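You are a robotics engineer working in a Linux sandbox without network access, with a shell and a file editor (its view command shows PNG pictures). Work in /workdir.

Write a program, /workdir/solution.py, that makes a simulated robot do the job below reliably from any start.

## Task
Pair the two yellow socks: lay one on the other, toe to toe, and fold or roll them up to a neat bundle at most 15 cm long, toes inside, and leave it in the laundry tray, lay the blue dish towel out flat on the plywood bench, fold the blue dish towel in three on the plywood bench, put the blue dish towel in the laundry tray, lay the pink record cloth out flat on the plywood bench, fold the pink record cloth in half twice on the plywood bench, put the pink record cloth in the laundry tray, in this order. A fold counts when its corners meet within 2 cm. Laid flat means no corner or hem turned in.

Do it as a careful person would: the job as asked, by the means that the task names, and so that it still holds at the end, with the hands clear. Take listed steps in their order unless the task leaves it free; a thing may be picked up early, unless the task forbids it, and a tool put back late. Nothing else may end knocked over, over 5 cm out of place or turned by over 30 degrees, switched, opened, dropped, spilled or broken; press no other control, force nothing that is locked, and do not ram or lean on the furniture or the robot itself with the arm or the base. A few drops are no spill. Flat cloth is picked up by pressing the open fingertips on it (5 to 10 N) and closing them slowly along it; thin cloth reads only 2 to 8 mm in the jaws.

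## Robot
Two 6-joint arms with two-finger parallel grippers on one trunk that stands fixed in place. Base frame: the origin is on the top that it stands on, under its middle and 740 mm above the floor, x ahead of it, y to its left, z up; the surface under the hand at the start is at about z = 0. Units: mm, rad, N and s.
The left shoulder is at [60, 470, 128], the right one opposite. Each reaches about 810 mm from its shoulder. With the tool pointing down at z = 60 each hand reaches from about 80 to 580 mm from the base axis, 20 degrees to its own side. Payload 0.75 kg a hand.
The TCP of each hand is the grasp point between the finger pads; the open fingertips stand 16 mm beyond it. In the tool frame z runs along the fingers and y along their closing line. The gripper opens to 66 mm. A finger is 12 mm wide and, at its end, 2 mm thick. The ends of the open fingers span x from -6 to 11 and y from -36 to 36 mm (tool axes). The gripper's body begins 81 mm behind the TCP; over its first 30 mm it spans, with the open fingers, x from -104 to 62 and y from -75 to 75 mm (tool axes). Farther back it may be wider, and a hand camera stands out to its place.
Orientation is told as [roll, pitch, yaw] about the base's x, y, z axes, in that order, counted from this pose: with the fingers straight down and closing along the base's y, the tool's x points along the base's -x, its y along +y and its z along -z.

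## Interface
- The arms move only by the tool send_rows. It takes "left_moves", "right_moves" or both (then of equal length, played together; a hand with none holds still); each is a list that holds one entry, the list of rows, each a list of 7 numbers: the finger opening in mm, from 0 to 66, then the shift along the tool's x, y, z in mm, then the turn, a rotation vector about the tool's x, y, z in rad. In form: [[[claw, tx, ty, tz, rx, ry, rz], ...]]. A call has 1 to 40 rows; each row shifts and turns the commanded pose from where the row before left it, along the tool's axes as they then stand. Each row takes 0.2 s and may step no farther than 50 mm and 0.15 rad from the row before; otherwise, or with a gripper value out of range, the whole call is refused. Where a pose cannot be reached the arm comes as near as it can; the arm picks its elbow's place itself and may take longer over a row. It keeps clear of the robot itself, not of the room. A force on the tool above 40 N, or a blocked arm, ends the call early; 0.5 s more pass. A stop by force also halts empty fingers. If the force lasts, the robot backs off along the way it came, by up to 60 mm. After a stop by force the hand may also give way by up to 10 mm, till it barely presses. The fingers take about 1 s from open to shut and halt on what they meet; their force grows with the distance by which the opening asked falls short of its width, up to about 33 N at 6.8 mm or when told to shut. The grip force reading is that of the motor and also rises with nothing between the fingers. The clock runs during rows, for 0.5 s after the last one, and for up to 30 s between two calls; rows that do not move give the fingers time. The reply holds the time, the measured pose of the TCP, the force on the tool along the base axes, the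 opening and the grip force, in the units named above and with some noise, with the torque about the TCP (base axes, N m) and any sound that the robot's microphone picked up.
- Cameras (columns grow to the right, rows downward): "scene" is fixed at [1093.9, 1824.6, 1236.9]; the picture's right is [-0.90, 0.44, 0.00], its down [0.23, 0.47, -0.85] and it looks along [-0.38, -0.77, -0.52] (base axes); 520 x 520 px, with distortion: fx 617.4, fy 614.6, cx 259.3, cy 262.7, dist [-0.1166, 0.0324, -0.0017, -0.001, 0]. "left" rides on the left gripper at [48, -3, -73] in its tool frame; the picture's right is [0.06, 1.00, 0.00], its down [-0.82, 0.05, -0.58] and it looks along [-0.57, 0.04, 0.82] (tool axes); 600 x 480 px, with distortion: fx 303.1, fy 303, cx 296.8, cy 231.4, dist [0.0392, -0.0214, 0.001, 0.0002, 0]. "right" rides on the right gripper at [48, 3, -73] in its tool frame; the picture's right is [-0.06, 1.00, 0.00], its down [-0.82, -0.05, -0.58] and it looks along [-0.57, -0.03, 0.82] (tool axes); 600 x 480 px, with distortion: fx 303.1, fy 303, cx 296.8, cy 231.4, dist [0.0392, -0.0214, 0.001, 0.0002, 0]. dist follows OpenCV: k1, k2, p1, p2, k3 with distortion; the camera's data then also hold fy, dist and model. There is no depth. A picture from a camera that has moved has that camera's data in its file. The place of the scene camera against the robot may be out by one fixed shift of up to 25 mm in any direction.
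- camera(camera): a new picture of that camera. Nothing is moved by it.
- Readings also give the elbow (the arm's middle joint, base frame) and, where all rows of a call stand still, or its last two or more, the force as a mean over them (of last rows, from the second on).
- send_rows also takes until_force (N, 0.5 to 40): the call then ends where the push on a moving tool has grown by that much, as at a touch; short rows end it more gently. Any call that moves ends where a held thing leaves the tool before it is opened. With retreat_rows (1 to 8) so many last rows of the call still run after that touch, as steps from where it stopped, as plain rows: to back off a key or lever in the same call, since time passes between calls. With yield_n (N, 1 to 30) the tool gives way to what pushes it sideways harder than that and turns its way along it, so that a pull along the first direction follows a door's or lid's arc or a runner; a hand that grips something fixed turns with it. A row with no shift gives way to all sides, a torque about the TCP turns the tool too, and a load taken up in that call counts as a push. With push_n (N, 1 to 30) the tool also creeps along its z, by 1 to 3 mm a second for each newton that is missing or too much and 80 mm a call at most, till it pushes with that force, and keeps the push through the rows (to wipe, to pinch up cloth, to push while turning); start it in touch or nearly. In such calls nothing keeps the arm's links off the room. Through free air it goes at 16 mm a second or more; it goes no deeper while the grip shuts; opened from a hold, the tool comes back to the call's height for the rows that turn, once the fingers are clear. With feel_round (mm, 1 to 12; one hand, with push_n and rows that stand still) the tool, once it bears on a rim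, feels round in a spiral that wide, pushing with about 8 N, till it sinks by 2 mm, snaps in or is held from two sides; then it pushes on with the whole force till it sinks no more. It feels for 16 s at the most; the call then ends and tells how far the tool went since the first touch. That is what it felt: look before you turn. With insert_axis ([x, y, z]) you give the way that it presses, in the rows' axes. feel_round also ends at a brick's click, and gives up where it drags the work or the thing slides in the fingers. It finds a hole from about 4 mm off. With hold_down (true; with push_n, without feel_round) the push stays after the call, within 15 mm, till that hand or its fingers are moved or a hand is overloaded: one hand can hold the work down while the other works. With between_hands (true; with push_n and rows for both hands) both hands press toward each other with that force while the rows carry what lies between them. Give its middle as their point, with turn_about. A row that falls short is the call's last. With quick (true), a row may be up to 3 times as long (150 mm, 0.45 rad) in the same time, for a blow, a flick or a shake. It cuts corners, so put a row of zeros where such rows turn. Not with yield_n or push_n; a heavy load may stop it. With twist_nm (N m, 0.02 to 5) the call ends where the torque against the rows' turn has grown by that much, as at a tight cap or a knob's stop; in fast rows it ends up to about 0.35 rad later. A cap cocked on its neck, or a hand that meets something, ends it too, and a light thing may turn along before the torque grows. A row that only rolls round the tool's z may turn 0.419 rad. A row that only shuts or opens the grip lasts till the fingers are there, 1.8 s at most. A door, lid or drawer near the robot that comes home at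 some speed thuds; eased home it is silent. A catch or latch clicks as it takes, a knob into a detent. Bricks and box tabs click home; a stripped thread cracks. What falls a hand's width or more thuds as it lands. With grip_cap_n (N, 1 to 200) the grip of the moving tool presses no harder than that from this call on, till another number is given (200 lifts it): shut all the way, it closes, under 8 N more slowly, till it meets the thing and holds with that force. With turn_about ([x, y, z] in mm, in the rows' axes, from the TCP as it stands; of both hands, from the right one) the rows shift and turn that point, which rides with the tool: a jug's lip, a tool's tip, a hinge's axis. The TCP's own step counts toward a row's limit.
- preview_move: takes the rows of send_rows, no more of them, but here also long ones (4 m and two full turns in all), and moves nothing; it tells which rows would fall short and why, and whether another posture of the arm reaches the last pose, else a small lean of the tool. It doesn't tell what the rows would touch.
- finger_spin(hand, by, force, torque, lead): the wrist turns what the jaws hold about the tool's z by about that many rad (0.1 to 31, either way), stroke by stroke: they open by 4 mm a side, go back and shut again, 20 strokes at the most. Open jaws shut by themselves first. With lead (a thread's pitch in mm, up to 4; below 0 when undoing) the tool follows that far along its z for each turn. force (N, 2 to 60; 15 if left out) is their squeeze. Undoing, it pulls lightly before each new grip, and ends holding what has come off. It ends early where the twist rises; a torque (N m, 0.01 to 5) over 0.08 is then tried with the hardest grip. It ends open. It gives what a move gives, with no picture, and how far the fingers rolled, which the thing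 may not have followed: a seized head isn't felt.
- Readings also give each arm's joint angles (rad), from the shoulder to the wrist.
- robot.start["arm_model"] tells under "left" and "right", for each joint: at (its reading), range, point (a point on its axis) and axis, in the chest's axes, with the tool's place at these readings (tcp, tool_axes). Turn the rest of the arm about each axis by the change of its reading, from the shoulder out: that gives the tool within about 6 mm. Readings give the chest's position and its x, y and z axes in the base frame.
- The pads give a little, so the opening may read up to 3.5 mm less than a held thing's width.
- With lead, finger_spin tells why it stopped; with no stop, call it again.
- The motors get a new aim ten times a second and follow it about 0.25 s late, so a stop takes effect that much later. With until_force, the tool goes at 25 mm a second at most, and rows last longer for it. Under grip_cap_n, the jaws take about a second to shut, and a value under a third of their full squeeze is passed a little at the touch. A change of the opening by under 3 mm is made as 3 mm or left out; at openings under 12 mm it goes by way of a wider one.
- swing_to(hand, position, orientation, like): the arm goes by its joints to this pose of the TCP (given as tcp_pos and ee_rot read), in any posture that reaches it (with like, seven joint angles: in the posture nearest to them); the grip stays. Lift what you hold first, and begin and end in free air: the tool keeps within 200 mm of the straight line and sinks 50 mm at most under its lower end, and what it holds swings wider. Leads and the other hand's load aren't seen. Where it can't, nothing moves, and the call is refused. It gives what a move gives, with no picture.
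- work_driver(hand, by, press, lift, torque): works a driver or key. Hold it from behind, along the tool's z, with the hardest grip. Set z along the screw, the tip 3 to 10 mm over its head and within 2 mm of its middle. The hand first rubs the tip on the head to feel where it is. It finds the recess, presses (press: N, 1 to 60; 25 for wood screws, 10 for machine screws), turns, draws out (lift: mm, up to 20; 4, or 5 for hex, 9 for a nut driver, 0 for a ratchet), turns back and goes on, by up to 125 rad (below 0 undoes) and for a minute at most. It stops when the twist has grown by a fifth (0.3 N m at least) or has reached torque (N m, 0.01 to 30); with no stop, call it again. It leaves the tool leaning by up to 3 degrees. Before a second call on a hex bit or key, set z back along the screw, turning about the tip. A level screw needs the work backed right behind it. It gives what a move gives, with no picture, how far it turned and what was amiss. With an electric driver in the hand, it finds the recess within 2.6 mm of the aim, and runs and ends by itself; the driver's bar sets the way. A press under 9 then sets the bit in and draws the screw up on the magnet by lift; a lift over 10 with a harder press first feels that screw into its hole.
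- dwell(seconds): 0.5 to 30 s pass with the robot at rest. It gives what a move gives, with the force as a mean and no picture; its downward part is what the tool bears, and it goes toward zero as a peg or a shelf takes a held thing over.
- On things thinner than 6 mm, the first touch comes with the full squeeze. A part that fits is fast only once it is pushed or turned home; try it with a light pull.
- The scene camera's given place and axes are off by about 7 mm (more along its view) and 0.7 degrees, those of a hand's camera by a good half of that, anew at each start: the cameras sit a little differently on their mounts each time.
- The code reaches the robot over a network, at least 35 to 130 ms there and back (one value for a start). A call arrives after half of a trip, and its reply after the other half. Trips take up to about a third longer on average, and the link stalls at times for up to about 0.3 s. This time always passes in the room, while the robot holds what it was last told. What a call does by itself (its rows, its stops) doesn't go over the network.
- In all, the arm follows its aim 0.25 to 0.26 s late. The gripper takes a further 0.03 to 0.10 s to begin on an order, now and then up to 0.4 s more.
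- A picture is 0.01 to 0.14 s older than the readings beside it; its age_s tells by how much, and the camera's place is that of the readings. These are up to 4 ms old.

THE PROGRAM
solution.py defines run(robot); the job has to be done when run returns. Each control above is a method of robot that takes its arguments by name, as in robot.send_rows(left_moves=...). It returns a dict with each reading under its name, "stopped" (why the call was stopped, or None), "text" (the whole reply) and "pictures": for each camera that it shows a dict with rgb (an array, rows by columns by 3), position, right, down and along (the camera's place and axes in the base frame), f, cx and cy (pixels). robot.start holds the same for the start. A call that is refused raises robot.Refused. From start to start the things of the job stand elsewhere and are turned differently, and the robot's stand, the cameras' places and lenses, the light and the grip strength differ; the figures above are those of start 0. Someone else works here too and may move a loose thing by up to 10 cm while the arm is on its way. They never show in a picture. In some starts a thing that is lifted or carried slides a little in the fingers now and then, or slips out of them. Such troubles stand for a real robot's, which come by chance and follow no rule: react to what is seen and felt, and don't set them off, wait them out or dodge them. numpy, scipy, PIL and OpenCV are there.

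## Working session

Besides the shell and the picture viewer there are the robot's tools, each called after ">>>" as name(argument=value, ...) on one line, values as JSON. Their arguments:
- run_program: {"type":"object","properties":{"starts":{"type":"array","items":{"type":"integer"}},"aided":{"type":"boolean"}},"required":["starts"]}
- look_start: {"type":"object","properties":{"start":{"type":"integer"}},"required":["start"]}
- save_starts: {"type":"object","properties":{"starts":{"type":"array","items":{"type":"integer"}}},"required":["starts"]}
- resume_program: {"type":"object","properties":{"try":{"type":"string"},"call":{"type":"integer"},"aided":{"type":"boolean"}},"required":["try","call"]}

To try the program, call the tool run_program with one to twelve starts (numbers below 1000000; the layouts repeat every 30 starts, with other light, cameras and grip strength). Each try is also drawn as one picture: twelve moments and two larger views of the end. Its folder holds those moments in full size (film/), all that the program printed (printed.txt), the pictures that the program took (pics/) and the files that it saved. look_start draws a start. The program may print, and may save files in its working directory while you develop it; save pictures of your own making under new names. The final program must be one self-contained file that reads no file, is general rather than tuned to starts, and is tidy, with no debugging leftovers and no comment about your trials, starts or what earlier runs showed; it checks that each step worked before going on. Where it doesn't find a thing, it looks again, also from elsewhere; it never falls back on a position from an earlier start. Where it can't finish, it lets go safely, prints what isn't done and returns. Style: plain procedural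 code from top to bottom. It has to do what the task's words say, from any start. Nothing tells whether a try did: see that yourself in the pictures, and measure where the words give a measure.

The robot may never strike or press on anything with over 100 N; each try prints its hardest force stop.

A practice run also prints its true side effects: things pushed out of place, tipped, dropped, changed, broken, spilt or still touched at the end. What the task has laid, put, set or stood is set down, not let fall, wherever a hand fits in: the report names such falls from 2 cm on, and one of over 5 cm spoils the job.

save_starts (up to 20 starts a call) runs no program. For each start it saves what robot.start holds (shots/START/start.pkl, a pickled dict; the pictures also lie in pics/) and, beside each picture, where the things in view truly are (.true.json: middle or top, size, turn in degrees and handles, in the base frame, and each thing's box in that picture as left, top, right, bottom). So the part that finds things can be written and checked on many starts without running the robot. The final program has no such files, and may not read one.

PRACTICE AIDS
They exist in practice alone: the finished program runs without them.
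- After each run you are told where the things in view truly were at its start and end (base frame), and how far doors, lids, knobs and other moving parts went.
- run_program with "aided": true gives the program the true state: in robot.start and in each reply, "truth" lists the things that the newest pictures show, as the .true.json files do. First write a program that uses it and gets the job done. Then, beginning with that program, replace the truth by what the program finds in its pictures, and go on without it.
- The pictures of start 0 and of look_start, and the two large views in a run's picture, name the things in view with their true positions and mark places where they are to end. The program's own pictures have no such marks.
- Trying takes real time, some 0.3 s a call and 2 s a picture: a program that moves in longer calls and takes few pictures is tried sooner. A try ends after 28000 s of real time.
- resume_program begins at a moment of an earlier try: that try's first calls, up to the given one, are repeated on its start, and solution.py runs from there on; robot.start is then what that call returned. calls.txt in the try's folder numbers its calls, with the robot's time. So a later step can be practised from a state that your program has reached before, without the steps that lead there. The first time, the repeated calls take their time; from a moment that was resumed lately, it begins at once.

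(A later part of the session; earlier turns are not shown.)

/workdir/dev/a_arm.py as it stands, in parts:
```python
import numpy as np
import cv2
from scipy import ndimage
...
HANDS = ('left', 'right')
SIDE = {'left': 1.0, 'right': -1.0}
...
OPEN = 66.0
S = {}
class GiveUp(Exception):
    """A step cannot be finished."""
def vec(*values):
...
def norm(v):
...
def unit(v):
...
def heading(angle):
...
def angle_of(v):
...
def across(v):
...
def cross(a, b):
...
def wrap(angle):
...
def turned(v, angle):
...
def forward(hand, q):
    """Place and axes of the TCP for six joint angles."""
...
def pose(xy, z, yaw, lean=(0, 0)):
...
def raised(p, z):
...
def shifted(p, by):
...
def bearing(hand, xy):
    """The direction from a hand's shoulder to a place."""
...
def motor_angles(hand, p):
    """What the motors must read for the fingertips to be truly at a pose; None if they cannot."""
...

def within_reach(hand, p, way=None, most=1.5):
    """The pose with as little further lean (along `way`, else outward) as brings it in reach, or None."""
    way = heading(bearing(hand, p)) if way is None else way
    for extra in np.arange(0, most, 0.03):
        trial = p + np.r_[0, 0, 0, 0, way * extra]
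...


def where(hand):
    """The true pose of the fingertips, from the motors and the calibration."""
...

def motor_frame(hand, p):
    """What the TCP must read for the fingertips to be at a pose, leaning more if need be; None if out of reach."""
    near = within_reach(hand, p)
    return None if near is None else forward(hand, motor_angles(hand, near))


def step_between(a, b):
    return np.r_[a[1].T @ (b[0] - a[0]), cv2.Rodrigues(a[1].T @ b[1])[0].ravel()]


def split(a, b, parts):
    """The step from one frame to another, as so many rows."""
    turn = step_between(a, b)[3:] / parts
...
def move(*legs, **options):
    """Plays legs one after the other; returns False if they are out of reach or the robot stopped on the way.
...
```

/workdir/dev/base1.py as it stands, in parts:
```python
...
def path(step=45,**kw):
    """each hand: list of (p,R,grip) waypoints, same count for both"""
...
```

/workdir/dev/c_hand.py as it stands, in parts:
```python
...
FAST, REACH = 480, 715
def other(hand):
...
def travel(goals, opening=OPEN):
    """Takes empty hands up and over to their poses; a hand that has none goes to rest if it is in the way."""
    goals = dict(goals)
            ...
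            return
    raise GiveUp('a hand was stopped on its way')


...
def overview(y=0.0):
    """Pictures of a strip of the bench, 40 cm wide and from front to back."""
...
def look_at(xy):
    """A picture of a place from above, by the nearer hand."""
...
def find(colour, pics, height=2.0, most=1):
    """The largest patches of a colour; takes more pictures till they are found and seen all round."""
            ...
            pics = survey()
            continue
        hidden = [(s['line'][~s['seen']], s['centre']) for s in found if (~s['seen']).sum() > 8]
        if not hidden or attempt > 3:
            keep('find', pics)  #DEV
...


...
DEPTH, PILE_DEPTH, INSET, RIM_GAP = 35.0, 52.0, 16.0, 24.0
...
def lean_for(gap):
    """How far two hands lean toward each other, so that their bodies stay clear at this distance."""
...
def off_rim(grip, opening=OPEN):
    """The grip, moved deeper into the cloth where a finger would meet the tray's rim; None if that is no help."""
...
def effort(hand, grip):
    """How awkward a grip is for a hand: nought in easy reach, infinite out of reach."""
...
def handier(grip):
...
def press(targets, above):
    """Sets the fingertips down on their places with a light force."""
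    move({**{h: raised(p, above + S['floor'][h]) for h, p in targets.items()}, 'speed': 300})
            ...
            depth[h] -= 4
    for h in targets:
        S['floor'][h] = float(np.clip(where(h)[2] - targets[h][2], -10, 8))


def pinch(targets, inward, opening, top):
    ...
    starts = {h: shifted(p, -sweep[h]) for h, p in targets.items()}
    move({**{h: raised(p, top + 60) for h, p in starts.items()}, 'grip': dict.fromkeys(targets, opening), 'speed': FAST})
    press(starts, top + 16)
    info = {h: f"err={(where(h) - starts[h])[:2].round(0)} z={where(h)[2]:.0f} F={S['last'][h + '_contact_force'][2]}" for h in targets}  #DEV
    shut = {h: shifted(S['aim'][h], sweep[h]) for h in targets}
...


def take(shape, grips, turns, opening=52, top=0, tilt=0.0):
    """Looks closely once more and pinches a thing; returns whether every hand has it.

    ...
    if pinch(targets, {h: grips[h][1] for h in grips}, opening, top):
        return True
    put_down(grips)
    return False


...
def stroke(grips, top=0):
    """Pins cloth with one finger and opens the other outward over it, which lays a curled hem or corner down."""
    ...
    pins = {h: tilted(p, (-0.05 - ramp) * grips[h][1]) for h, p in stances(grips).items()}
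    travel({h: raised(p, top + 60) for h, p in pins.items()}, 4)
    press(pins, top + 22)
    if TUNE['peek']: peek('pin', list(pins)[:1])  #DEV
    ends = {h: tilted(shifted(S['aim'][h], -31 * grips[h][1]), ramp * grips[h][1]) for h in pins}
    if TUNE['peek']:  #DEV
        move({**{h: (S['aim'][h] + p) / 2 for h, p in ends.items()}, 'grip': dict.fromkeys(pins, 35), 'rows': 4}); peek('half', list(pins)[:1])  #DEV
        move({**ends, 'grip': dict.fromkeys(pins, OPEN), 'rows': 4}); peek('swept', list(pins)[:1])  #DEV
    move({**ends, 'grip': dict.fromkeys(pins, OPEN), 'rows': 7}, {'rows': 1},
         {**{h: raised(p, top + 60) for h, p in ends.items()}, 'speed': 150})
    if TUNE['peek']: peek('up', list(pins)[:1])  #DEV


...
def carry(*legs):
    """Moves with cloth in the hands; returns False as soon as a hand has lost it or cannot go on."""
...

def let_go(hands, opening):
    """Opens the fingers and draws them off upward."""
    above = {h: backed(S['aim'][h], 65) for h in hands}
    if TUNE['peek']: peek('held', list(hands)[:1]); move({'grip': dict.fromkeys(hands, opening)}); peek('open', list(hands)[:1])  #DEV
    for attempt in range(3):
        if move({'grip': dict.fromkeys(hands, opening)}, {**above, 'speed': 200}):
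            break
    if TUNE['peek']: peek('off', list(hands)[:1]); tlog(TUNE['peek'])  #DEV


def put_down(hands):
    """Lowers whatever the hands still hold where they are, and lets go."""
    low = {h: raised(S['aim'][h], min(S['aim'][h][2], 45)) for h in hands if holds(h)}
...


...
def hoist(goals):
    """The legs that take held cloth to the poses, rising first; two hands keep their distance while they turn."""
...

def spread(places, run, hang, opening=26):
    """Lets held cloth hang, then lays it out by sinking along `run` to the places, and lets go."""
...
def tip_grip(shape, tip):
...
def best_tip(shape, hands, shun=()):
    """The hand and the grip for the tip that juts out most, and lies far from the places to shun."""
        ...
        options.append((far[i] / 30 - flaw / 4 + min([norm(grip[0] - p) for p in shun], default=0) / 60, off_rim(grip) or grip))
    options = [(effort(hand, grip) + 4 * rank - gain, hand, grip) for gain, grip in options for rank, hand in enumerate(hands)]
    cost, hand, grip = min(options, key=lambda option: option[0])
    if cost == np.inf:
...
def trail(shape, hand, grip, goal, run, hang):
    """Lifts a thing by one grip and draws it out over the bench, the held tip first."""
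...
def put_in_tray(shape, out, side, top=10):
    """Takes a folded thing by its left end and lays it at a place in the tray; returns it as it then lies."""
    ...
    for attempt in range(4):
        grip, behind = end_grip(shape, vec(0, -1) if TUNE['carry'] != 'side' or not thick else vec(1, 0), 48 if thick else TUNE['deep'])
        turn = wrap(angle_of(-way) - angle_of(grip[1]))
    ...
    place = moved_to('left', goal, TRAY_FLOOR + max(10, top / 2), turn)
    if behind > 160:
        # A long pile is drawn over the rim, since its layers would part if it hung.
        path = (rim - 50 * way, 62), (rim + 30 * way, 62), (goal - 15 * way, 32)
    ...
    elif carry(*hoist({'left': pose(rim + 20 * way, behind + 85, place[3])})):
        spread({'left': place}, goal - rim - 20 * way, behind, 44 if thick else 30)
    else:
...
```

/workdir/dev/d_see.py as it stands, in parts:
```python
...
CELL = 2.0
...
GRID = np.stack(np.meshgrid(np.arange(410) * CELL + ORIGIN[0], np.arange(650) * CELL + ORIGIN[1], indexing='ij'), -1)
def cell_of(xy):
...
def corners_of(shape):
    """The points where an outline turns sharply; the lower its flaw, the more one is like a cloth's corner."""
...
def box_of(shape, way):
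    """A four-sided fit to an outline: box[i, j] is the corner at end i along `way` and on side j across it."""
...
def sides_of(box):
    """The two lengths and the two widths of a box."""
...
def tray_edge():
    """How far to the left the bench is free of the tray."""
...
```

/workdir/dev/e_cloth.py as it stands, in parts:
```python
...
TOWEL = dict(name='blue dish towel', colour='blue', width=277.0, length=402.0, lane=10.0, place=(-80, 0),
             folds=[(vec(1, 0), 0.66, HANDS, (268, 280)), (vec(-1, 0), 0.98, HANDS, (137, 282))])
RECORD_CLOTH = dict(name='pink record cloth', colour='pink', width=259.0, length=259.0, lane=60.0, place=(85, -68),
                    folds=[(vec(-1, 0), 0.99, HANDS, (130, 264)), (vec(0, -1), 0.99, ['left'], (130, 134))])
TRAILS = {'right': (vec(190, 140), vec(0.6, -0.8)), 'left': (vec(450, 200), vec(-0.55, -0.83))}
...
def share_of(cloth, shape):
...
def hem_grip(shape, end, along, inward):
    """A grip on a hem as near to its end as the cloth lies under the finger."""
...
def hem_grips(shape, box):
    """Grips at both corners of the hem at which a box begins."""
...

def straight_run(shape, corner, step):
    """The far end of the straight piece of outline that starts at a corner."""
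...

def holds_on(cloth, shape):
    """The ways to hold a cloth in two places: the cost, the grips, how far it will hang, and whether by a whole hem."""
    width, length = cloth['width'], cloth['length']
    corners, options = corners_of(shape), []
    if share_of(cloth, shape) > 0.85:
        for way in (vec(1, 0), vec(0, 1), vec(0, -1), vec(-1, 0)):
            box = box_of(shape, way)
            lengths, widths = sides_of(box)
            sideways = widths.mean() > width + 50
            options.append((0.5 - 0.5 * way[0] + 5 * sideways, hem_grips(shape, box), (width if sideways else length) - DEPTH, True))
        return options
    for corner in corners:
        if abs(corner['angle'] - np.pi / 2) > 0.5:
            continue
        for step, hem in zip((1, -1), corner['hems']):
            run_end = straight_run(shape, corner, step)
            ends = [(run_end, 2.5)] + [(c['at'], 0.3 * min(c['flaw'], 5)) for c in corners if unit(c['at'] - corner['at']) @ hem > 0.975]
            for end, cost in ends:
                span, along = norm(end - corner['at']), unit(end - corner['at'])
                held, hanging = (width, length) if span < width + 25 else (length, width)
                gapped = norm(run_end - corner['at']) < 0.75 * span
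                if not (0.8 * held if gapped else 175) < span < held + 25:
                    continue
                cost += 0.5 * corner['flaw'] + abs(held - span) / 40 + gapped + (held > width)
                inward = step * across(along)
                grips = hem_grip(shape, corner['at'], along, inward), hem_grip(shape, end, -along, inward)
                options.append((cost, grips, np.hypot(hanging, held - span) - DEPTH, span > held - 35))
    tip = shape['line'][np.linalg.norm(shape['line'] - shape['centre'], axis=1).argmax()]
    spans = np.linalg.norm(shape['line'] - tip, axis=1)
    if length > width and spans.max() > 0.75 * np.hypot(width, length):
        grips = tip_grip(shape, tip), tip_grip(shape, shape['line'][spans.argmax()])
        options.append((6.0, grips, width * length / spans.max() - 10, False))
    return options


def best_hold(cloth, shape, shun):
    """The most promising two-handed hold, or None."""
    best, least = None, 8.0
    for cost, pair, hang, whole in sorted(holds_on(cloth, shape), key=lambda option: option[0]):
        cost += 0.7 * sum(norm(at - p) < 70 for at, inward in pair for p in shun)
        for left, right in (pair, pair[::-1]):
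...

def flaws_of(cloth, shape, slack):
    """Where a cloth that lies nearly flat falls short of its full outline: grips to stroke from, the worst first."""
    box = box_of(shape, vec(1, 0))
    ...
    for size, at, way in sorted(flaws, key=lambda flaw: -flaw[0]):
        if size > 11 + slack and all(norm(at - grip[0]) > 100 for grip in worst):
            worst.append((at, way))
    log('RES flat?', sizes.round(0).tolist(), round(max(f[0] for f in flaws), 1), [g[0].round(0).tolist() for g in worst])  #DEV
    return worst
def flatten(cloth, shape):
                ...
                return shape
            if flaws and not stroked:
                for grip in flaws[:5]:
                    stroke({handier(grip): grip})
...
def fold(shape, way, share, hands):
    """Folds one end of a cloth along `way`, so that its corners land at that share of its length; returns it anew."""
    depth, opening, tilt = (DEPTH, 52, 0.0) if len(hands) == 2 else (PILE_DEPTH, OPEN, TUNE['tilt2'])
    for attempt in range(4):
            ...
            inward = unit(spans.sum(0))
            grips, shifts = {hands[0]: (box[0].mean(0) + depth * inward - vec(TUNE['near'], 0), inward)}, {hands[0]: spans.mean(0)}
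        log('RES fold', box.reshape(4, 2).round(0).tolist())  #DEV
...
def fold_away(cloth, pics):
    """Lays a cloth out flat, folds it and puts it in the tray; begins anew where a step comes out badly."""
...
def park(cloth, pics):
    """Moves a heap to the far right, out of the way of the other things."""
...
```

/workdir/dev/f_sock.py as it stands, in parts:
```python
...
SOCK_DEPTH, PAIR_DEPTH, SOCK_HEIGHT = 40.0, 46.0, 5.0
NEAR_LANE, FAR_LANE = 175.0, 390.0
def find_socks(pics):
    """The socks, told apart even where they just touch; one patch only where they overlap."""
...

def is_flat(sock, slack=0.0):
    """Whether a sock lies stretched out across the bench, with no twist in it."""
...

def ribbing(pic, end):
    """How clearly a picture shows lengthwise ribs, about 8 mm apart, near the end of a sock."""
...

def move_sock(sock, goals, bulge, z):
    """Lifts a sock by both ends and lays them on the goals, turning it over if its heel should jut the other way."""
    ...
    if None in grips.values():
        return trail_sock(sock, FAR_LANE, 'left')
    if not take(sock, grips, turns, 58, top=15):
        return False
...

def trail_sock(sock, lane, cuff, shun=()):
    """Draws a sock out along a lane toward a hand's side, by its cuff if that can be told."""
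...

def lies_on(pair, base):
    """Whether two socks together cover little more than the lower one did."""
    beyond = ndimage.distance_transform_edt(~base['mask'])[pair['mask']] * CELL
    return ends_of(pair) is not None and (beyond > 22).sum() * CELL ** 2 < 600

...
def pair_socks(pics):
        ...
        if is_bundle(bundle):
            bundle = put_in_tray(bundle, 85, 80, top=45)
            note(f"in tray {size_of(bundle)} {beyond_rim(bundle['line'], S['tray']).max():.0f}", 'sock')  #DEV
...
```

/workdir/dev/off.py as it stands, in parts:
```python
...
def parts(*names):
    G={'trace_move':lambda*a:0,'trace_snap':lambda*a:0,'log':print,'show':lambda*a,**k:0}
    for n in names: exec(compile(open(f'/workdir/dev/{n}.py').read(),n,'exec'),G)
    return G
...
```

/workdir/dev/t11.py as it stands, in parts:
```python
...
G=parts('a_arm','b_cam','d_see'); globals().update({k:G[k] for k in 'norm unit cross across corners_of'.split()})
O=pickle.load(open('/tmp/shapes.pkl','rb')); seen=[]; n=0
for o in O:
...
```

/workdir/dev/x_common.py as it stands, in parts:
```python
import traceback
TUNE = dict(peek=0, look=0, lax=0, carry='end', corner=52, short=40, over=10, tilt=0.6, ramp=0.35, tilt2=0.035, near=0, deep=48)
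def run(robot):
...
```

```bash
cd /workdir; mkdir -p dev/old2; cp dev/[a-g]_*.py dev/old2/; python3 - <<'E'
import re
def sub(f,a,b):
    s=open('dev/'+f).read(); assert s.count(a)==1,(f,a,s.count(a)); open('dev/'+f,'w').write(s.replace(a,b))
def cut(f,a,z,b):
    s=open('dev/'+f).read(); i=s.index(a); j=s.index(z,i); open('dev/'+f,'w').write(s[:i]+b+s[j:])

# arms
cut('a_arm.py','def motor_frame','def step_between','''def motor_frame(hand, p):
    """What the TCP must read for the fingertips to be at a pose, leaning more or turning less if need be; else None."""
    out = bearing(hand, p)
    for way in (1, -1):
        for limit in (2.9, 2.6, 2.3):
            near = within_reach(hand, pose(p, p[2], out + np.clip(p[3] - out, -limit, limit), p[4:]), way * heading(out))
            if near is not None:
                return forward(hand, motor_angles(hand, near))
    return None


''')
sub('a_arm.py','''def within_reach(hand, p, way=None, most=1.5):
    """The pose with as little further lean (along `way`, else outward) as brings it in reach, or None."""
    way = heading(bearing(hand, p)) if way is None else way
''','''def within_reach(hand, p, way, most=1.5):
    """The pose with as little further lean along `way` as brings it in reach, or None."""
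''')

# hands
sub('c_hand.py','''    """Takes empty hands up and over to their poses; a hand that has none goes to rest if it is in the way."""''',
'''    """Takes empty hands up and over to their poses, another hand out of the way; returns whether they got there."""''')
sub('c_hand.py','''            return
    raise GiveUp('a hand was stopped on its way')''','''            return True
    log('RES travel failed', goals)  #DEV
    return False''')
sub('c_hand.py','''    """Sets the fingertips down on their places with a light force."""''','''    """Sets the fingertips down on their places with a light force; returns False if they met something higher."""''')
sub('c_hand.py','''    for h in targets:
        S['floor'][h] = float(np.clip(where(h)[2] - targets[h][2], -10, 8))
''','''    heights = {h: where(h)[2] - p[2] for h, p in targets.items()}
    if max(heights.values()) > 27:
        log('RES high', heights)  #DEV
        return False
    S['floor'].update({h: float(np.clip(z, -10, 8)) for h, z in heights.items()})
    return True
''')
sub('c_hand.py','''    move({**{h: raised(p, top + 60) for h, p in starts.items()}, 'grip': dict.fromkeys(targets, opening), 'speed': FAST})
    press(starts, top + 16)
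''','''    above = {h: raised(p, top + 60) for h, p in starts.items()}
    if not (move({**above, 'grip': dict.fromkeys(targets, opening), 'speed': FAST}) and press(starts, top + 16)):
        return False
''')
sub('c_hand.py','''    travel({h: raised(p, top + 60) for h, p in pins.items()}, 4)
    press(pins, top + 22)
    if TUNE['peek']: peek('pin', list(pins)[:1])  #DEV
''','''    if not (travel({h: raised(p, top + 60) for h, p in pins.items()}, 4) and press(pins, top + 22)):
        return
''')
cut('c_hand.py',"    if TUNE['peek']:  #DEV","    move({**ends, 'grip': dict.fromkeys(pins, OPEN), 'rows': 7}",'')
sub('c_hand.py',"    if TUNE['peek']: peek('up', list(pins)[:1])  #DEV\n",'')
cut('c_hand.py','def let_go','def put_down','''def let_go(hands, opening):
    """Opens the fingers and draws them off upward, aslant as far as they are tilted along their closing line."""
    above = {}
    for hand in hands:
        p, closing = S['aim'][hand], across(heading(S['aim'][hand][3]))
        above[hand] = raised(shifted(p, -TUNE['back'] * closing * (closing @ p[4:])), p[2] + 60)
    for attempt in range(3):
        if move({'grip': dict.fromkeys(hands, opening)}, {**above, 'speed': 200}):
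            break


''')
sub('c_hand.py','''def spread(places''','''def hand_gap():
    return norm((S['aim']['left'] - S['aim']['right'])[:2])


def stretch(most):
    """Draws the hands apart till the cloth between them is taut; returns the distance at which it just is."""
    def apart(by):
        return {h: shifted(S['aim'][h], vec(0, SIDE[h] * by / 2)) for h in HANDS}
    gap = hand_gap()
    # The first bit takes up the friction of the joints, which would pass for the pull of the cloth.
    move({**apart(14), 'speed': 40})
    f0 = [S['last'][h + '_contact_force'][1] for h in HANDS]  #DEV
    move(apart(max(most - gap, 20)), until_force=5)
    log('RES stretch', round(gap), round(hand_gap()), f0, [S['last'][h + '_contact_force'][1] for h in HANDS], [state(h) for h in HANDS], str(S['last']['stopped'])[:30])  #DEV
    return max(gap, hand_gap() - 20)


def spread(places''')
sub('c_hand.py','''    options = [(effort(hand, grip) + 4 * rank - gain, hand, grip) for gain, grip in options for rank, hand in enumerate(hands)]
''','''    others = ndimage.binary_dilation(shape['all'] & ~shape['mask'], iterations=7)
    options = [(effort(hand, grip) + 4 * rank - gain + 5 * others[cell_of(grip[0] - 58 * grip[1])], hand, grip)
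               for gain, grip in options for rank, hand in enumerate(hands)]
''')
sub('c_hand.py','''vec(0, -1) if TUNE['carry'] != 'side' or not thick else vec(1, 0), 48 if thick else TUNE['deep'])''','''vec(0, -1), 48)''')
sub('c_hand.py','''    if behind > 160:
        # A long pile is drawn over the rim, since its layers would part if it hung.''','''    if not thick:
        # A folded cloth is drawn over the rim, since its layers would part if it hung.''')
sub('c_hand.py','''behind, 44 if thick else 30)''','''behind, 44)''')

# cloth
cut('e_cloth.py','def straight_run','def flaws_of','''def holds_on(cloth, shape):
    """The ways to hold a cloth in two places, each with its cost: best are the two corners of a short hem."""
    width, length, line = cloth['width'], cloth['length'], shape['line']
    options = []
    if share_of(cloth, shape) > 0.85:
        for way in (vec(1, 0), vec(0, 1), vec(0, -1), vec(-1, 0)):
            box = box_of(shape, way)
            options.append((2 + 3 * (sides_of(box)[1].mean() > width + 50), hem_grips(shape, box)))
    for a, b in permutations([c for c in corners_of(shape) if c['angle'] < 2.15], 2):
        arc = np.roll(line, -a['index'], 0)[:(b['index'] - a['index']) % len(line)]
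        span, along = norm(b['at'] - a['at']), unit(b['at'] - a['at'])
        if len(arc) > len(line) / 2 or span < 175:
            continue
        bulge = cross(arc - a['at'], along)
        lines = (0, width), (1, length), (2.5, np.hypot(width, length))
        cost = min([cost + abs(full - span) / 60 for cost, full in lines if span < full + 14], default=9)
        cost += min(bulge.max(), 120) / 40 + max(-bulge.min() - 20, 0) / 15 + sum(max(c['angle'] - 1.75, 0) / 0.2 for c in (a, b))
        inward = across(along)
        options.append((cost, [hem_grip(shape, c['at'], way, inward) if c['inward'] @ inward > 0.4 else tip_grip(shape, c['at'])
                               for c, way in ((a, along), (b, -along))]))
    return options


def best_hold(cloth, shape, shun):
    """The most promising two-handed hold, with the turn that brings the hands abreast; None if none is any good."""
    best, least = None, 7.0
    for cost, pair in sorted(holds_on(cloth, shape), key=lambda option: option[0]):
        cost += 0.7 * sum(any(norm(at - p) < 70 for p in shun) for at, inward in pair)
        for left, right in (pair, pair[::-1]):
            span = left[0] - right[0]
            turn = wrap(np.pi / 2 - angle_of(span))
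            room = norm(span) - 90 * max(abs(inward @ unit(span)) for at, inward in pair)
            if cost < least and abs(turn) < 1.85 and room > 140:
                total = cost + 0.4 * abs(turn) + effort('left', left) + effort('right', right)
                if total < least:
                    best, least = ({'left': left, 'right': right}, turn), total
    log('RES hold', round(least, 1), best)  #DEV
    return best


def lay(cloth, shape, grips, turn):
    """Lifts a cloth with both hands, pulls it taut and lays it out, held hem first; returns where it was let go."""
    def abreast(x, z):
        # A cloth that is held by its long side goes to the right, where both hands will reach its short hem.
        y = min(cloth['lane'] if gap < width + 10 else -70, tray_edge() - 60 - gap / 2)
        return {h: pose((x, y + SIDE[h] * gap / 2), z, yaws[h], (0, -SIDE[h] * lean_for(gap))) for h in HANDS}

    if not take(shape, grips, dict.fromkeys(grips, turn)):
        return [at for at, inward in grips.values()]
    width, length, gap = cloth['width'], cloth['length'], hand_gap() + 3
    yaws = {h: np.clip(S['aim'][h][3] + turn + SIDE[h], -2.1, 2.1) - SIDE[h] for h in HANDS}
    inward = {h: turned(grips[h][1], turn) for h in HANDS}
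    if abs(gap + 2 * INSET - width) > 12 and carry(*hoist(abreast(270, 300))):
        gap = stretch(np.hypot(width, length) - 60)
    hang = (length if gap < width + 10 else width) - DEPTH
    run = min(hang + (35 if abs(gap + 2 * INSET - width) < 20 else 110), 390)
    away = (inward['left'] + inward['right'])[0] < 0.5
    if not away and TUNE['flip']: away = True; inward = {h: v * vec(-1, 1) for h, v in inward.items()}; log('RES flipped')  #DEV
    places = abreast(155 + run if away else 190, 7)
    log('RES lay', 'away' if away else 'toward', round(gap), run)  #DEV
    if not spread(places, vec(run if away else -run, 0), hang):
        return []
    stroke({h: (p[:2] + 18 * inward[h] - vec(0, 5 * SIDE[h]), inward[h]) for h, p in places.items()})
    return [p[:2] for p in places.values()]


''')
sub('e_cloth.py','''    """Where a cloth that lies nearly flat falls short of its full outline: grips to stroke from, the worst first."""''',
'''    """Where a cloth that lies nearly flat falls short of its full outline: by how much, and a grip to stroke from."""''')
sub('e_cloth.py','''all(norm(at - grip[0]) > 100 for grip in worst):
            worst.append((at, way))''','''all(norm(at - grip[0]) > 100 for _, grip in worst):
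            worst.append((size, (at, way)))''')
sub('e_cloth.py','''[g[0].round(0).tolist() for g in worst]''','''[g[1][0].round(0).tolist() for g in worst]''')
sub('e_cloth.py','''            if flaws and not stroked:
                for grip in flaws[:5]:''','''            if flaws and flaws[0][0] < 45 and not stroked:
                for size, grip in flaws[:5]:''')
sub('e_cloth.py','''                continue
            shun = []
''','''                continue
''')
sub('e_cloth.py',"0.99, ['left']","1.01, ['left']")
sub('e_cloth.py',"place=(85, -68)","place=(85, -52)")
sub('e_cloth.py',"(PILE_DEPTH, OPEN, TUNE['tilt2'])","(PILE_DEPTH, OPEN, 0.035)")
sub('e_cloth.py'," - vec(TUNE['near'], 0)","")
sub('a_arm.py','import numpy as np\n','from itertools import permutations\n\nimport numpy as np\n')

# socks
cut('f_sock.py','def is_flat','def ribbing','''def lies_across(sock):
    """Whether a sock lies stretched out from left to right."""
    ends = ends_of(sock)
    return bool(ends) and ends['left'][0][1] - ends['right'][0][1] > 265 and 18000 < sock['area'] < 34000


def is_flat(sock, slack=0.0):
    """Whether a sock lies stretched out from left to right, with no twist in it."""
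    if not lies_across(sock) or sock['area'] < 23500 - 500 * slack:
        return False
    room = ndimage.distance_transform_edt(sock['mask']) * CELL
    labels = ndimage.label(room > 25 - slack)[0]
    cores = [set(labels[np.linalg.norm(GRID - deep_in(end, 55)[0], axis=-1) < 25]) - {0} for end in ends_of(sock).values()]
    return bool(cores[0] & cores[1])


''')
sub('f_sock.py','''def move_sock''','''def cuff_of(sock):
    """The end of a sock that shows the ribs of the cuff, however it lies; None if none does."""
    if ends_of(sock):
        return ends_of(sock)[other(toe_hand(sock))]
    pic, line = look_at(sock['centre'])[0], sock['line']
    ends = np.array([(line[i], across(unit(line[(i + 8) % len(line)] - line[i - 8]))) for i in range(0, len(line), 5)])
    ribs = ndimage.uniform_filter1d([ribbing(pic, end) for end in ends], 5, mode='wrap')
    at, inward = ndimage.uniform_filter1d(ends, 5, axis=0, mode='wrap')[ribs.argmax()]
    log('RES cuff', at, inward, ribs.max().round(1), np.median(ribs).round(1))  #DEV
    return (at, unit(inward)) if ribs.max() > 8.5 else None


def move_sock''')
sub('f_sock.py',"return trail_sock(sock, FAR_LANE, 'left')","trail_sock(sock, FAR_LANE, 'left')\n        return False")
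cut('f_sock.py','def trail_sock','def lies_on','''def trail_sock(sock, lane, side, shun=None):
    """Draws a sock out along a lane toward a hand's side: by its cuff, or by a tip away from the places to shun."""
    cuff = cuff_of(sock) if shun is None else None
    grip = cuff and off_rim(deep_in(cuff, SOCK_DEPTH))
    if not grip or min(effort(h, grip) for h in HANDS) == np.inf:
        grip = best_tip(sock, HANDS, shun or ())[1]
    hand = 'left' if effort('left', grip) < 2 else handier(grip)
    goal = vec(lane, SIDE[side] * (min(215, tray_edge() - 40) if hand == side else 145))
    trail(sock, hand, grip, goal, vec(0, 385 * SIDE[side]), 315)
    return goal


def gap_between(a, b):
    return ndimage.distance_transform_edt(~a['mask'])[b['mask']] * CELL


def stack_socks(pics):
    """Lays one sock flat in the middle of the bench and the other on it, toe to toe; returns the pair and its toe side."""
    toe, last, slack = None, vec(0, 0), 0.0
    for attempt in range(24):
        socks = sorted(find_socks(pics), key=lambda s: (is_flat(s, slack) and s['centre'][0] > NEAR_LANE + 60, s['centre'][0]))
        base, second = socks[-1], socks[0]
        shun = [last] if attempt % 4 == 3 else None
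        note(f"socks {[(int(s['area']), is_flat(s, slack), s['centre'].round(0).tolist()) for s in socks]} toe {toe}", 'sock')  #DEV
        if len(socks) == 1:
            lane = FAR_LANE if base['line'][:, 0].min() < NEAR_LANE + 30 else NEAR_LANE
            toe, last = None, trail_sock(base, lane, 'left', [last])
        elif not is_flat(base, slack):
            toe, last, slack = None, trail_sock(base, FAR_LANE, 'left', shun), slack + 2
        else:
            toe = toe or toe_hand(base)
            ends, (bend, bulge) = ends_of(base), bend_of(base)
            middle = (ends['left'][0] + ends['right'][0]) / 2
            turn = wrap(np.pi / 2 - angle_of(ends['left'][0] - ends['right'][0]))
            goal = vec(FAR_LANE - 40 * np.sign(bulge[0]), min(40 * SIDE[toe], tray_edge() - 225))
            if norm(goal - middle) + 100 * abs(turn) > (60 if gap_between(base, second).min() > 30 else 25):
                goals = {h: (goal + turned(at - middle, turn), turned(inward, turn)) for h, (at, inward) in ends.items()}
                toe = toe if move_sock(base, goals, turned(bulge, turn), 8) else None
            elif not lies_across(second) or toe_hand(second) != toe:
                last = trail_sock(second, NEAR_LANE, other(toe), shun)
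            elif move_sock(second, ends, bulge, 12):
                pair = find('yellow', overview(), 8.0)[0]
                note(f"paired {pair['area']} {base['area']} {(gap_between(base, pair) > 22).sum() * 4}", 'sock')  #DEV
                if lies_on(pair, base):
                    return pair, toe
                toe = None
        pics = overview(60)
    raise GiveUp('the socks do not lie on each other')


''')
sub('f_sock.py','''    beyond = ndimage.distance_transform_edt(~base['mask'])[pair['mask']] * CELL
    return ends_of(pair) is not None and (beyond > 22).sum() * CELL ** 2 < 600''','''    return ends_of(pair) is not None and (gap_between(base, pair) > 22).sum() * CELL ** 2 < 600''')
sub('f_sock.py','''def gap_between(a, b):
''','''def gap_between(a, b):
    """How far each cell of the second patch lies from the first."""
''')
sub('f_sock.py',"put_in_tray(bundle, 85, 80, top=45)","put_in_tray(bundle, 85, 88, top=45)")
sub('x_common.py',"TUNE = dict(peek=0, look=0, lax=0, carry='end', corner=52, short=40, over=10, tilt=0.6, ramp=0.35, tilt2=0.035, near=0, deep=48)","TUNE = dict(look=0, lax=0, short=40, over=10, tilt=0.6, ramp=0.35, back=55, flip=0)")
E
cat > dev/t13.py <<'E'
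import sys; sys.path.insert(0,'/workdir/dev')
from off import *
G=parts('a_arm','b_cam','d_see','c_hand','e_cloth'); G['log']=lambda*a:L.append(a); O=pickle.load(open('/tmp/shapes.pkl','rb')); ims=[]; seen=[]; L=[]
for o in O:
    if not 0.36<o['open']<0.85 or any(np.abs(o['corners']-c).max()<15 for c in seen): continue
    seen.append(o['corners']); s=o['shape']; m=o['img'].copy(); load(G,o['file'])
    G['S'].setdefault('tray',dict(centre=np.array([450,430.]),out=np.array([1.,0]),side=np.array([0,1.])))
    for i,c in enumerate(o['corners']): cv2.circle(m,tuple(px(G,c).tolist()),2,(255,0,0),-1)
    h=G['best_hold'](G['TOWEL'] if o['colour']=='blue' else G['RECORD_CLOTH'],s,[])
    for at,w in (h[0].values() if h else []): cv2.line(m,tuple(px(G,at).tolist()),tuple(px(G,at-52*w).tolist()),(0,0,0),2)
    x,y=px(G,s['centre']); m=np.ascontiguousarray(np.pad(m,((150,150),(150,150),(0,0)))[y+150-115:y+150+115,x+150-135:x+150+135]); cv2.putText(m,str(L[-1][1]),(5,20),0,0.6,(0,255,0),2); ims.append(cv2.resize(m,None,fx=.75,fy=.75,interpolation=cv2.INTER_AREA))
print(len(ims)); tile(ims,9)
E
python3 dev/t13.py
```

```text
58
```

View /workdir/pics/v.png

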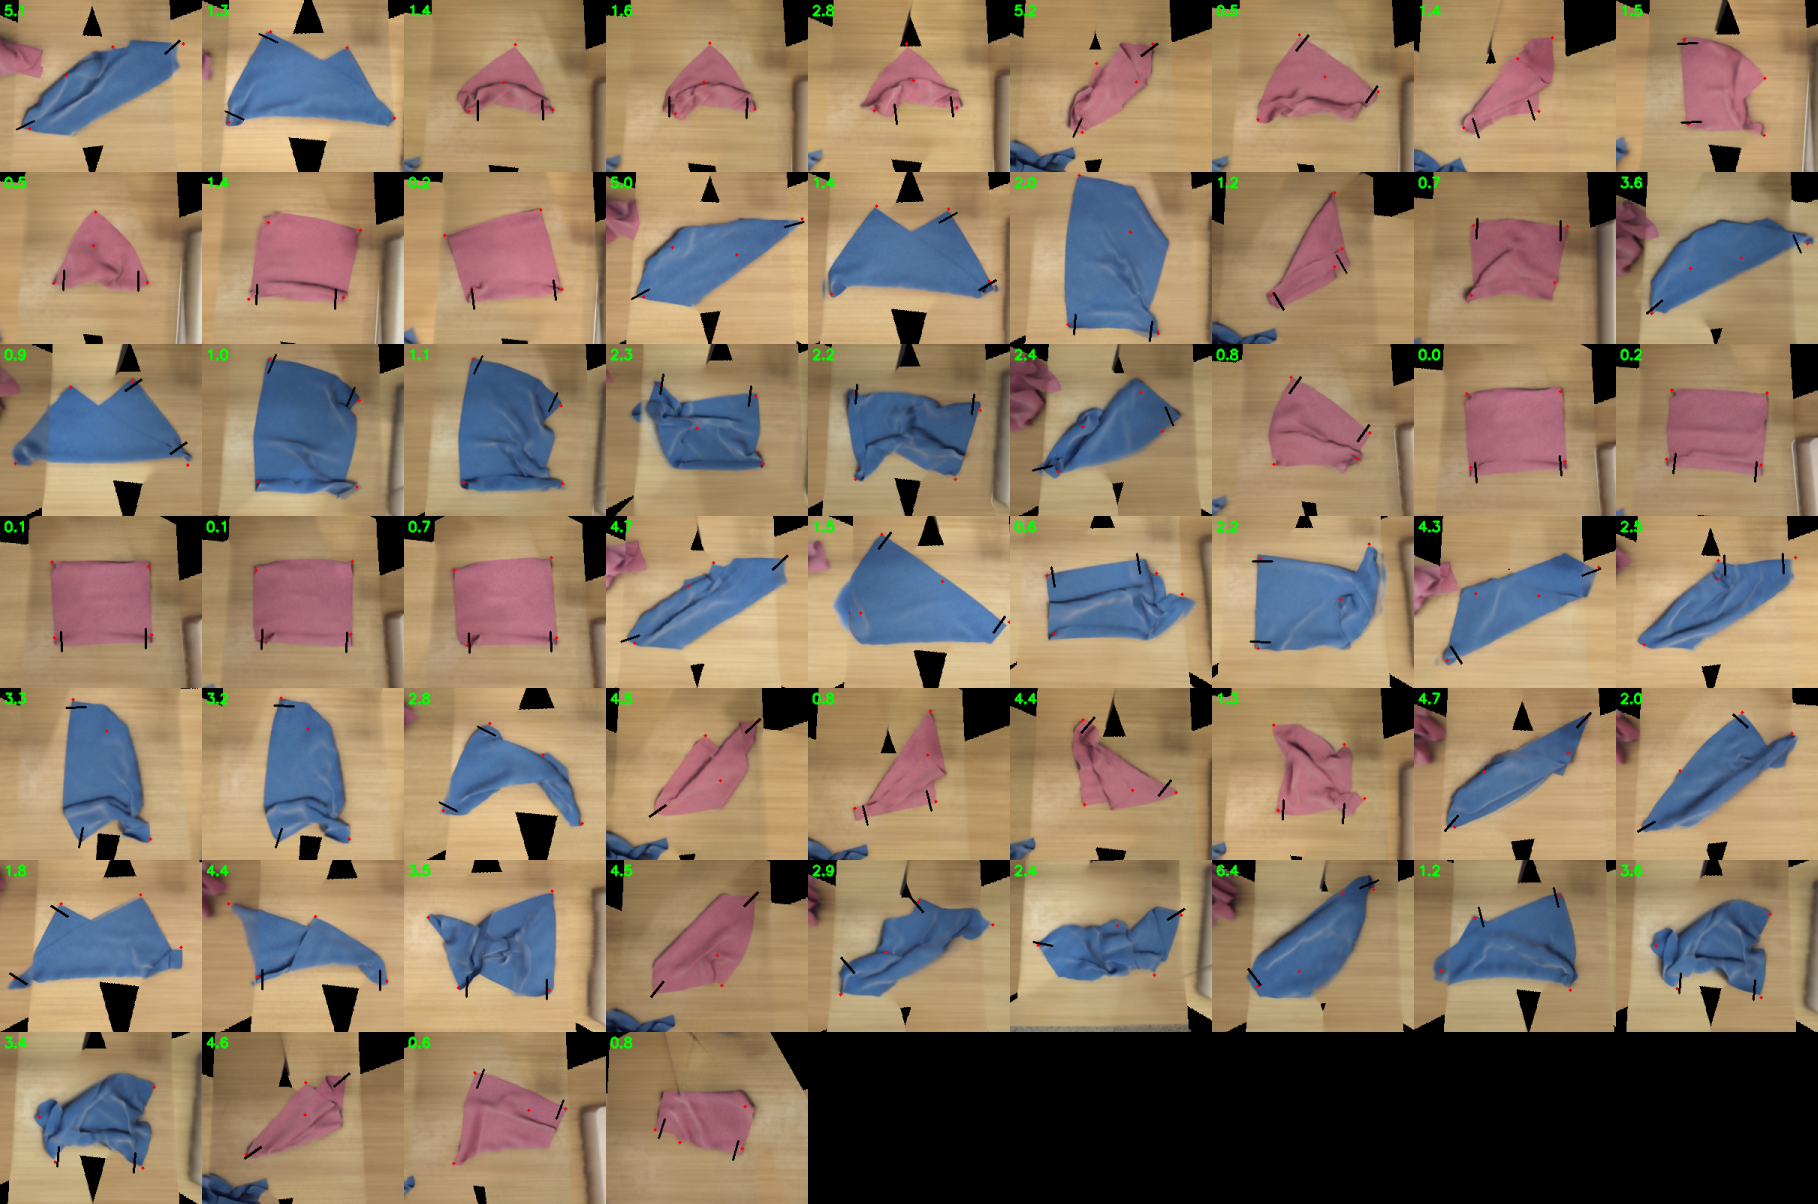

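```bash
cd /workdir; sed -i 's/cost += 0.7 \* sum(any/cost += 1.2 * sum(any/' dev/e_cloth.py; cat > dev/x6.py <<'E'
def main(robot):
    s, pics = setup(robot); D['cap'] = 470
    TUNE.update(look=1, lax=1); log('RES', s, TUNE)
    order = 'sbp' if s in (9, 13, 26, 2) else 'bp' if s in (10, 15, 18, 21) else 'pb'
    if order[0] != 'p': park(RECORD_CLOTH, pics)
    if order[0] != 's': clear_socks()
    for k in order:
        if k == 's': pair_socks(overview(60))
        else: fold_away(TOWEL if k == 'b' else RECORD_CLOTH, look_at(xy(truth('blue' if k == 'b' else 'pink')['centre'])))
        log('RES done', k, S['last']['time_s'])
E
python3 dev/build.py x6; for a in "9 sock" "10 blue" "10 heap" "16 pink" "16 heap"; do timeout 250 python3 dev/dry.py $a; grep -E "RES (crash|end|unreach|travel|done|lay|stretch|high|cuff)" /tmp/dry/log.txt | cut -c1-200 | sort | uniq -c | head -8; done
```

```text
crashed, see log
      1 RES crashed SystemError: time cap
      1 RES end wall 13:33:43
crashed, see log
      1 RES crashed <run_path>.GiveUp: the blue dish towel does not stay folded
      1 RES end wall 13:34:00
crashed, see log
      1 RES crashed SystemError: time cap
      1 RES end wall 13:34:06
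crashed, see log
      1 RES crashed <run_path>.GiveUp: the pink record cloth does not stay folded
      1 RES end wall 13:34:23
crashed, see log
      1 RES crashed SystemError: time cap
      1 RES end wall 13:34:29
```

```bash
cd /workdir; cat > dev/x7.py <<'E'
def main(robot):
    s, pics = setup(robot); TUNE.update(look=1, lax=1)
    sh = find('blue', overview())[0]
    lay(TOWEL, sh, *best_hold(TOWEL, sh, []))
    lay(TOWEL, sh, *best_hold(TOWEL, sh, [vec(200, -110), vec(200, 130)]))
    lay(TOWEL, sh, *best_hold(TOWEL, sh, [vec(520, -110), vec(520, 130)]))
    lay(TOWEL, sh, dict(left=(vec(200, 100), vec(1, 0)), right=(vec(200, -80), vec(1, 0))), 0.0)
    p = find('pink', pics)[0]; print(cuff_of(p))
E
python3 dev/build.py x7; python3 dev/dry.py 10 blue; cut -c1-250 /tmp/dry/log.txt | grep -v cam | awk '/RES hold/{n++} n>=3' | head -50;  python3 dev/build.py x6
```

```text
None
RES hold 0.0 ({'left': (array([197., 130.]), array([ 1., -0.])), 'right': (array([ 197., -114.]), array([ 1., -0.]))}, 1.5982892609400778e-07)
[55] rows=6 t=56.1 real=2   | l [197. 157. 148.] [-1.57  0.   -0.18] lag[ 0. -0. -0.] Fz=10 op=66.0/0 | r [ 197. -141.  148.] [ 1.57 -0.    0.18] lag[ 0.  0. -0.] Fz=10 op=66.0/0
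    drift left [-2.  0.] 1.0
    drift right [-2.  0.] 1.0
[58] rows=1 t=56.9 real=2   | l [169. 130.  60.] [-1.57  0.   -0.18] lag[ 0. -0. -0.] Fz=10 op=52.0/0 | r [ 169. -114.   60.] [ 1.57 -0.    0.18] lag[0. 0. 0.] Fz=10 op=52.0/0
[59] rows=1 t=57.6 real=2   | l [169. 130.   6.] [-1.57  0.   -0.18] lag[ 0. -0. -0.] Fz=10 op=52.0/0 | r [ 169. -114.    6.] [ 1.57 -0.    0.18] lag[0. 0. 0.] Fz=10 op=52.0/0
[60] rows=3 t=58.8 real=2   | l [168. 133. -16.] [-1.57  0.   -0.18] lag[ 0. -0. -0.] Fz=10 op=52.0/0 | r [ 168. -117.  -16.] [ 1.57 -0.    0.18] lag[0. 0. 0.] Fz=10 op=52.0/0
[61] rows=13 t=61.9 real=2   | l [195. 130.  20.] [-1.57  0.   -0.18] lag[ 0. -0. -0.] Fz=10 op=2/20 | r [ 195. -114.   20.] [ 1.57 -0.    0.18] lag[0. 0. 0.] Fz=10 op=2/20
RES pinch 52 {'left': 'err=[-1.  3.] z=-16 F=10 -> 2/20 off=[ 0. -0.] lean=[-0.   -0.18]', 'right': 'err=[-1. -3.] z=-16 F=10 -> 2/20 off=[0. 0.] lean=[0.   0.18]'}
RES lay toward 247 390
[62] rows=26 t=67.6 real=2   | l [200. 134.  25.] [-1.57  0.   -0.18] lag[ 0.  0. -0.] Fz=10 op=2/20 | r [ 200. -113.   25.] [ 1.57 -0.    0.18] lag[0. 0. 0.] Fz=10 op=2/20
[63] rows=2 t=68.5 real=2   | l [190. 133.  -3.] [-1.57  0.   -0.18] lag[ 0.  0. -0.] Fz=10 op=2/20 | r [ 190. -113.   -3.] [ 1.57 -0.    0.18] lag[0. 0. 0.] Fz=10 op=2/20
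RES down {'left': array([  0.,   0., -10.]), 'right': array([ -0.,   0., -10.])}
[64] rows=3 t=69.6 real=2   | l [190. 133.  57.] [-1.57  0.   -0.18] lag[ 0.  0. -0.] Fz=10 op=26.0/0 | r [ 190. -114.   57.] [ 1.57 -0.    0.18] lag[0. 0. 0.] Fz=10 op=26.0/0
[65] rows=2 t=70.5 real=2   | l [208. 129.  60.] [-1.57 -0.4  -0.18] lag[ 0.  0. -0.] Fz=10 op=4.0/0 | r [ 208. -108.   60.] [ 1.57 -0.4   0.18] lag[0. 0. 0.] Fz=10 op=4.0/0
[66] rows=1 t=71.2 real=2   | l [208. 129.  12.] [-1.57 -0.4  -0.18] lag[ 0.  0. -0.] Fz=10 op=4.0/0 | r [ 208. -108.   12.] [ 1.57 -0.4   0.18] lag[0. 0. 0.] Fz=10 op=4.0/0
[67] rows=3 t=72.3 real=2   | l [207. 131. -16.] [-1.57 -0.4  -0.18] lag[ 0.  0. -0.] Fz=10 op=4.0/0 | r [ 207. -111.  -16.] [ 1.57 -0.4   0.18] lag[0. 0. 0.] Fz=10 op=4.0/0
[68] rows=11 t=75.0 real=2   | l [176. 131.  60.] [-1.57 -0.05 -0.18] lag[ 0.  0. -0.] Fz=10 op=66.0/0 | r [ 176. -111.   60.] [ 1.57 -0.05  0.18] lag[0. 0. 0.] Fz=10 op=66.0/0
[69] rows=2 t=76.0 real=2   | l [200. 153. 140.] [-1.57  0.   -0.36] lag[ 0. -0. -0.] Fz=10 op=66.0/0 | r [ 200. -133.  140.] [ 1.57 -0.    0.36] lag[0. 0. 0.] Fz=10 op=66.0/0
    drift left [-2.  0.] 1.0
    drift right [-2.  0.] 1.0
[72] rows=2 t=77.0 real=2   | l [172. 100.  60.] [-1.57  0.   -0.36] lag[ 0.  0. -0.] Fz=10 op=52.0/0 | r [172. -80.  60.] [ 1.57 -0.    0.36] lag[0. 0. 0.] Fz=10 op=52.0/0
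[73] rows=1 t=77.8 real=2   | l [172. 100.   6.] [-1.57  0.   -0.36] lag[ 0.  0. -0.] Fz=10 op=52.0/0 | r [172. -80.   6.] [ 1.57 -0.    0.36] lag[0. 0. 0.] Fz=10 op=52.0/0
[74] rows=3 t=78.9 real=2   | l [171. 103. -16.] [-1.57  0.   -0.36] lag[ 0.  0. -0.] Fz=10 op=52.0/0 | r [171. -83. -16.] [ 1.57 -0.    0.36] lag[0. 0. 0.] Fz=10 op=52.0/0
[75] rows=13 t=82.0 real=2   | l [198. 100.  20.] [-1.57  0.   -0.36] lag[ 0.  0. -0.] Fz=10 op=2/20 | r [198. -80.  20.] [ 1.57 -0.    0.36] lag[0. 0. 0.] Fz=10 op=2/20
RES pinch 52 {'left': 'err=[-1.  3.] z=-16 F=10 -> 2/20 off=[0. 0.] lean=[ 0.   -0.36]', 'right': 'err=[-1. -3.] z=-16 F=10 -> 2/20 off=[0. 0.] lean=[0.   0.36]'}
[76] rows=6 t=83.8 real=2   | l [270. 101. 300.] [-1.57  0.   -0.35] lag[ 0. -0. -0.] Fz=10 op=2/20 | r [270. -81. 300.] [ 1.57 -0.    0.35] lag[0. 0. 0.] Fz=10 op=2/20
[77] rows=1 t=84.5 real=2   | l [270. 108. 300.] [-1.57  0.   -0.35] lag[ 0. -0. -0.] Fz=10 op=2/20 | r [270. -88. 300.] [ 1.57 -0.    0.35] lag[0. 0. 0.] Fz=10 op=2/20
[78] rows=3 t=85.6 real=2   | l [270. 231. 300.] [-1.57  0.   -0.35] lag[ 0. -0. -0.] Fz=10 op=2/20 | r [ 270. -211.  300.] [ 1.57 -0.    0.35] lag[ 0.  0. -0.] Fz=10 op=2/20
RES stretch 183 442 [0, 0] [0, 0] ['2/20', '2/20'] None
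RES lay toward 422 352.0
[79] rows=21 t=90.3 real=3   | l [200. 141.  25.] [-1.57  0.   -0.18] lag[ 0.  0. -0.] Fz=10 op=2/20 | r [ 200. -281.   25.] [ 1.57 -0.    0.18] lag[0. 0. 0.] Fz=10 op=2/20
[80] rows=2 t=91.2 real=3   | l [190. 141.  -3.] [-1.57  0.   -0.18] lag[ 0.  0. -0.] Fz=10 op=2/20 | r [ 190. -281.   -3.] [ 1.57 -0.    0.18] lag[0. 0. 0.] Fz=10 op=2/20
RES down {'left': array([  0.,   0., -10.]), 'right': array([ -0.,   0., -10.])}
[81] rows=3 t=92.3 real=3   | l [190. 141.  57.] [-1.57  0.   -0.18] lag[ 0.  0. -0.] Fz=10 op=26.0/0 | r [ 190. -281.   57.] [ 1.57 -0.    0.18] lag[0. 0. 0.] Fz=10 op=26.0/0
[82] rows=2 t=93.2 real=3   | l [208. 136.  60.] [-1.57 -0.4  -0.18] lag[ 0.  0. -0.] Fz=10 op=4.0/0 | r [ 208. -276.   60.] [ 1.57 -0.4   0.18] lag[0. 0. 0.] Fz=10 op=4.0/0
[83] rows=1 t=94.0 real=3   | l [208. 136.  12.] [-1.57 -0.4  -0.18] lag[ 0.  0. -0.] Fz=10 op=4.0/0 | r [ 208. -276.   12.] [ 1.57 -0.4   0.18] lag[0. 0. 0.] Fz=10 op=4.0/0
[84] rows=3 t=95.1 real=3   | l [207. 139. -16.] [-1.57 -0.4  -0.18] lag[ 0.  0. -0.] Fz=10 op=4.0/0 | r [ 206. -278.  -16.] [ 1.57 -0.4   0.18] lag[0. 0. 0.] Fz=10 op=4.0/0
[85] rows=11 t=97.8 real=3   | l [176. 139.  60.] [-1.57 -0.05 -0.18] lag[ 0.  0. -0.] Fz=10 op=66.0/0 | r [ 175. -278.   60.] [ 1.57 -0.05  0.18] lag[0. 0. 0.] Fz=10 op=66.0/0
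[86] rows=5 t=99.3 real=3   | r [ 263. -311.  320.] [ 0.67 -0.    0.  ] lag[ 0.  0. -0.] Fz=10 op=66.0/0
RES cuff [ 255.77 -370.21] [0.6  0.56] 0.0 0.0
RES end wall 13:34:43
```

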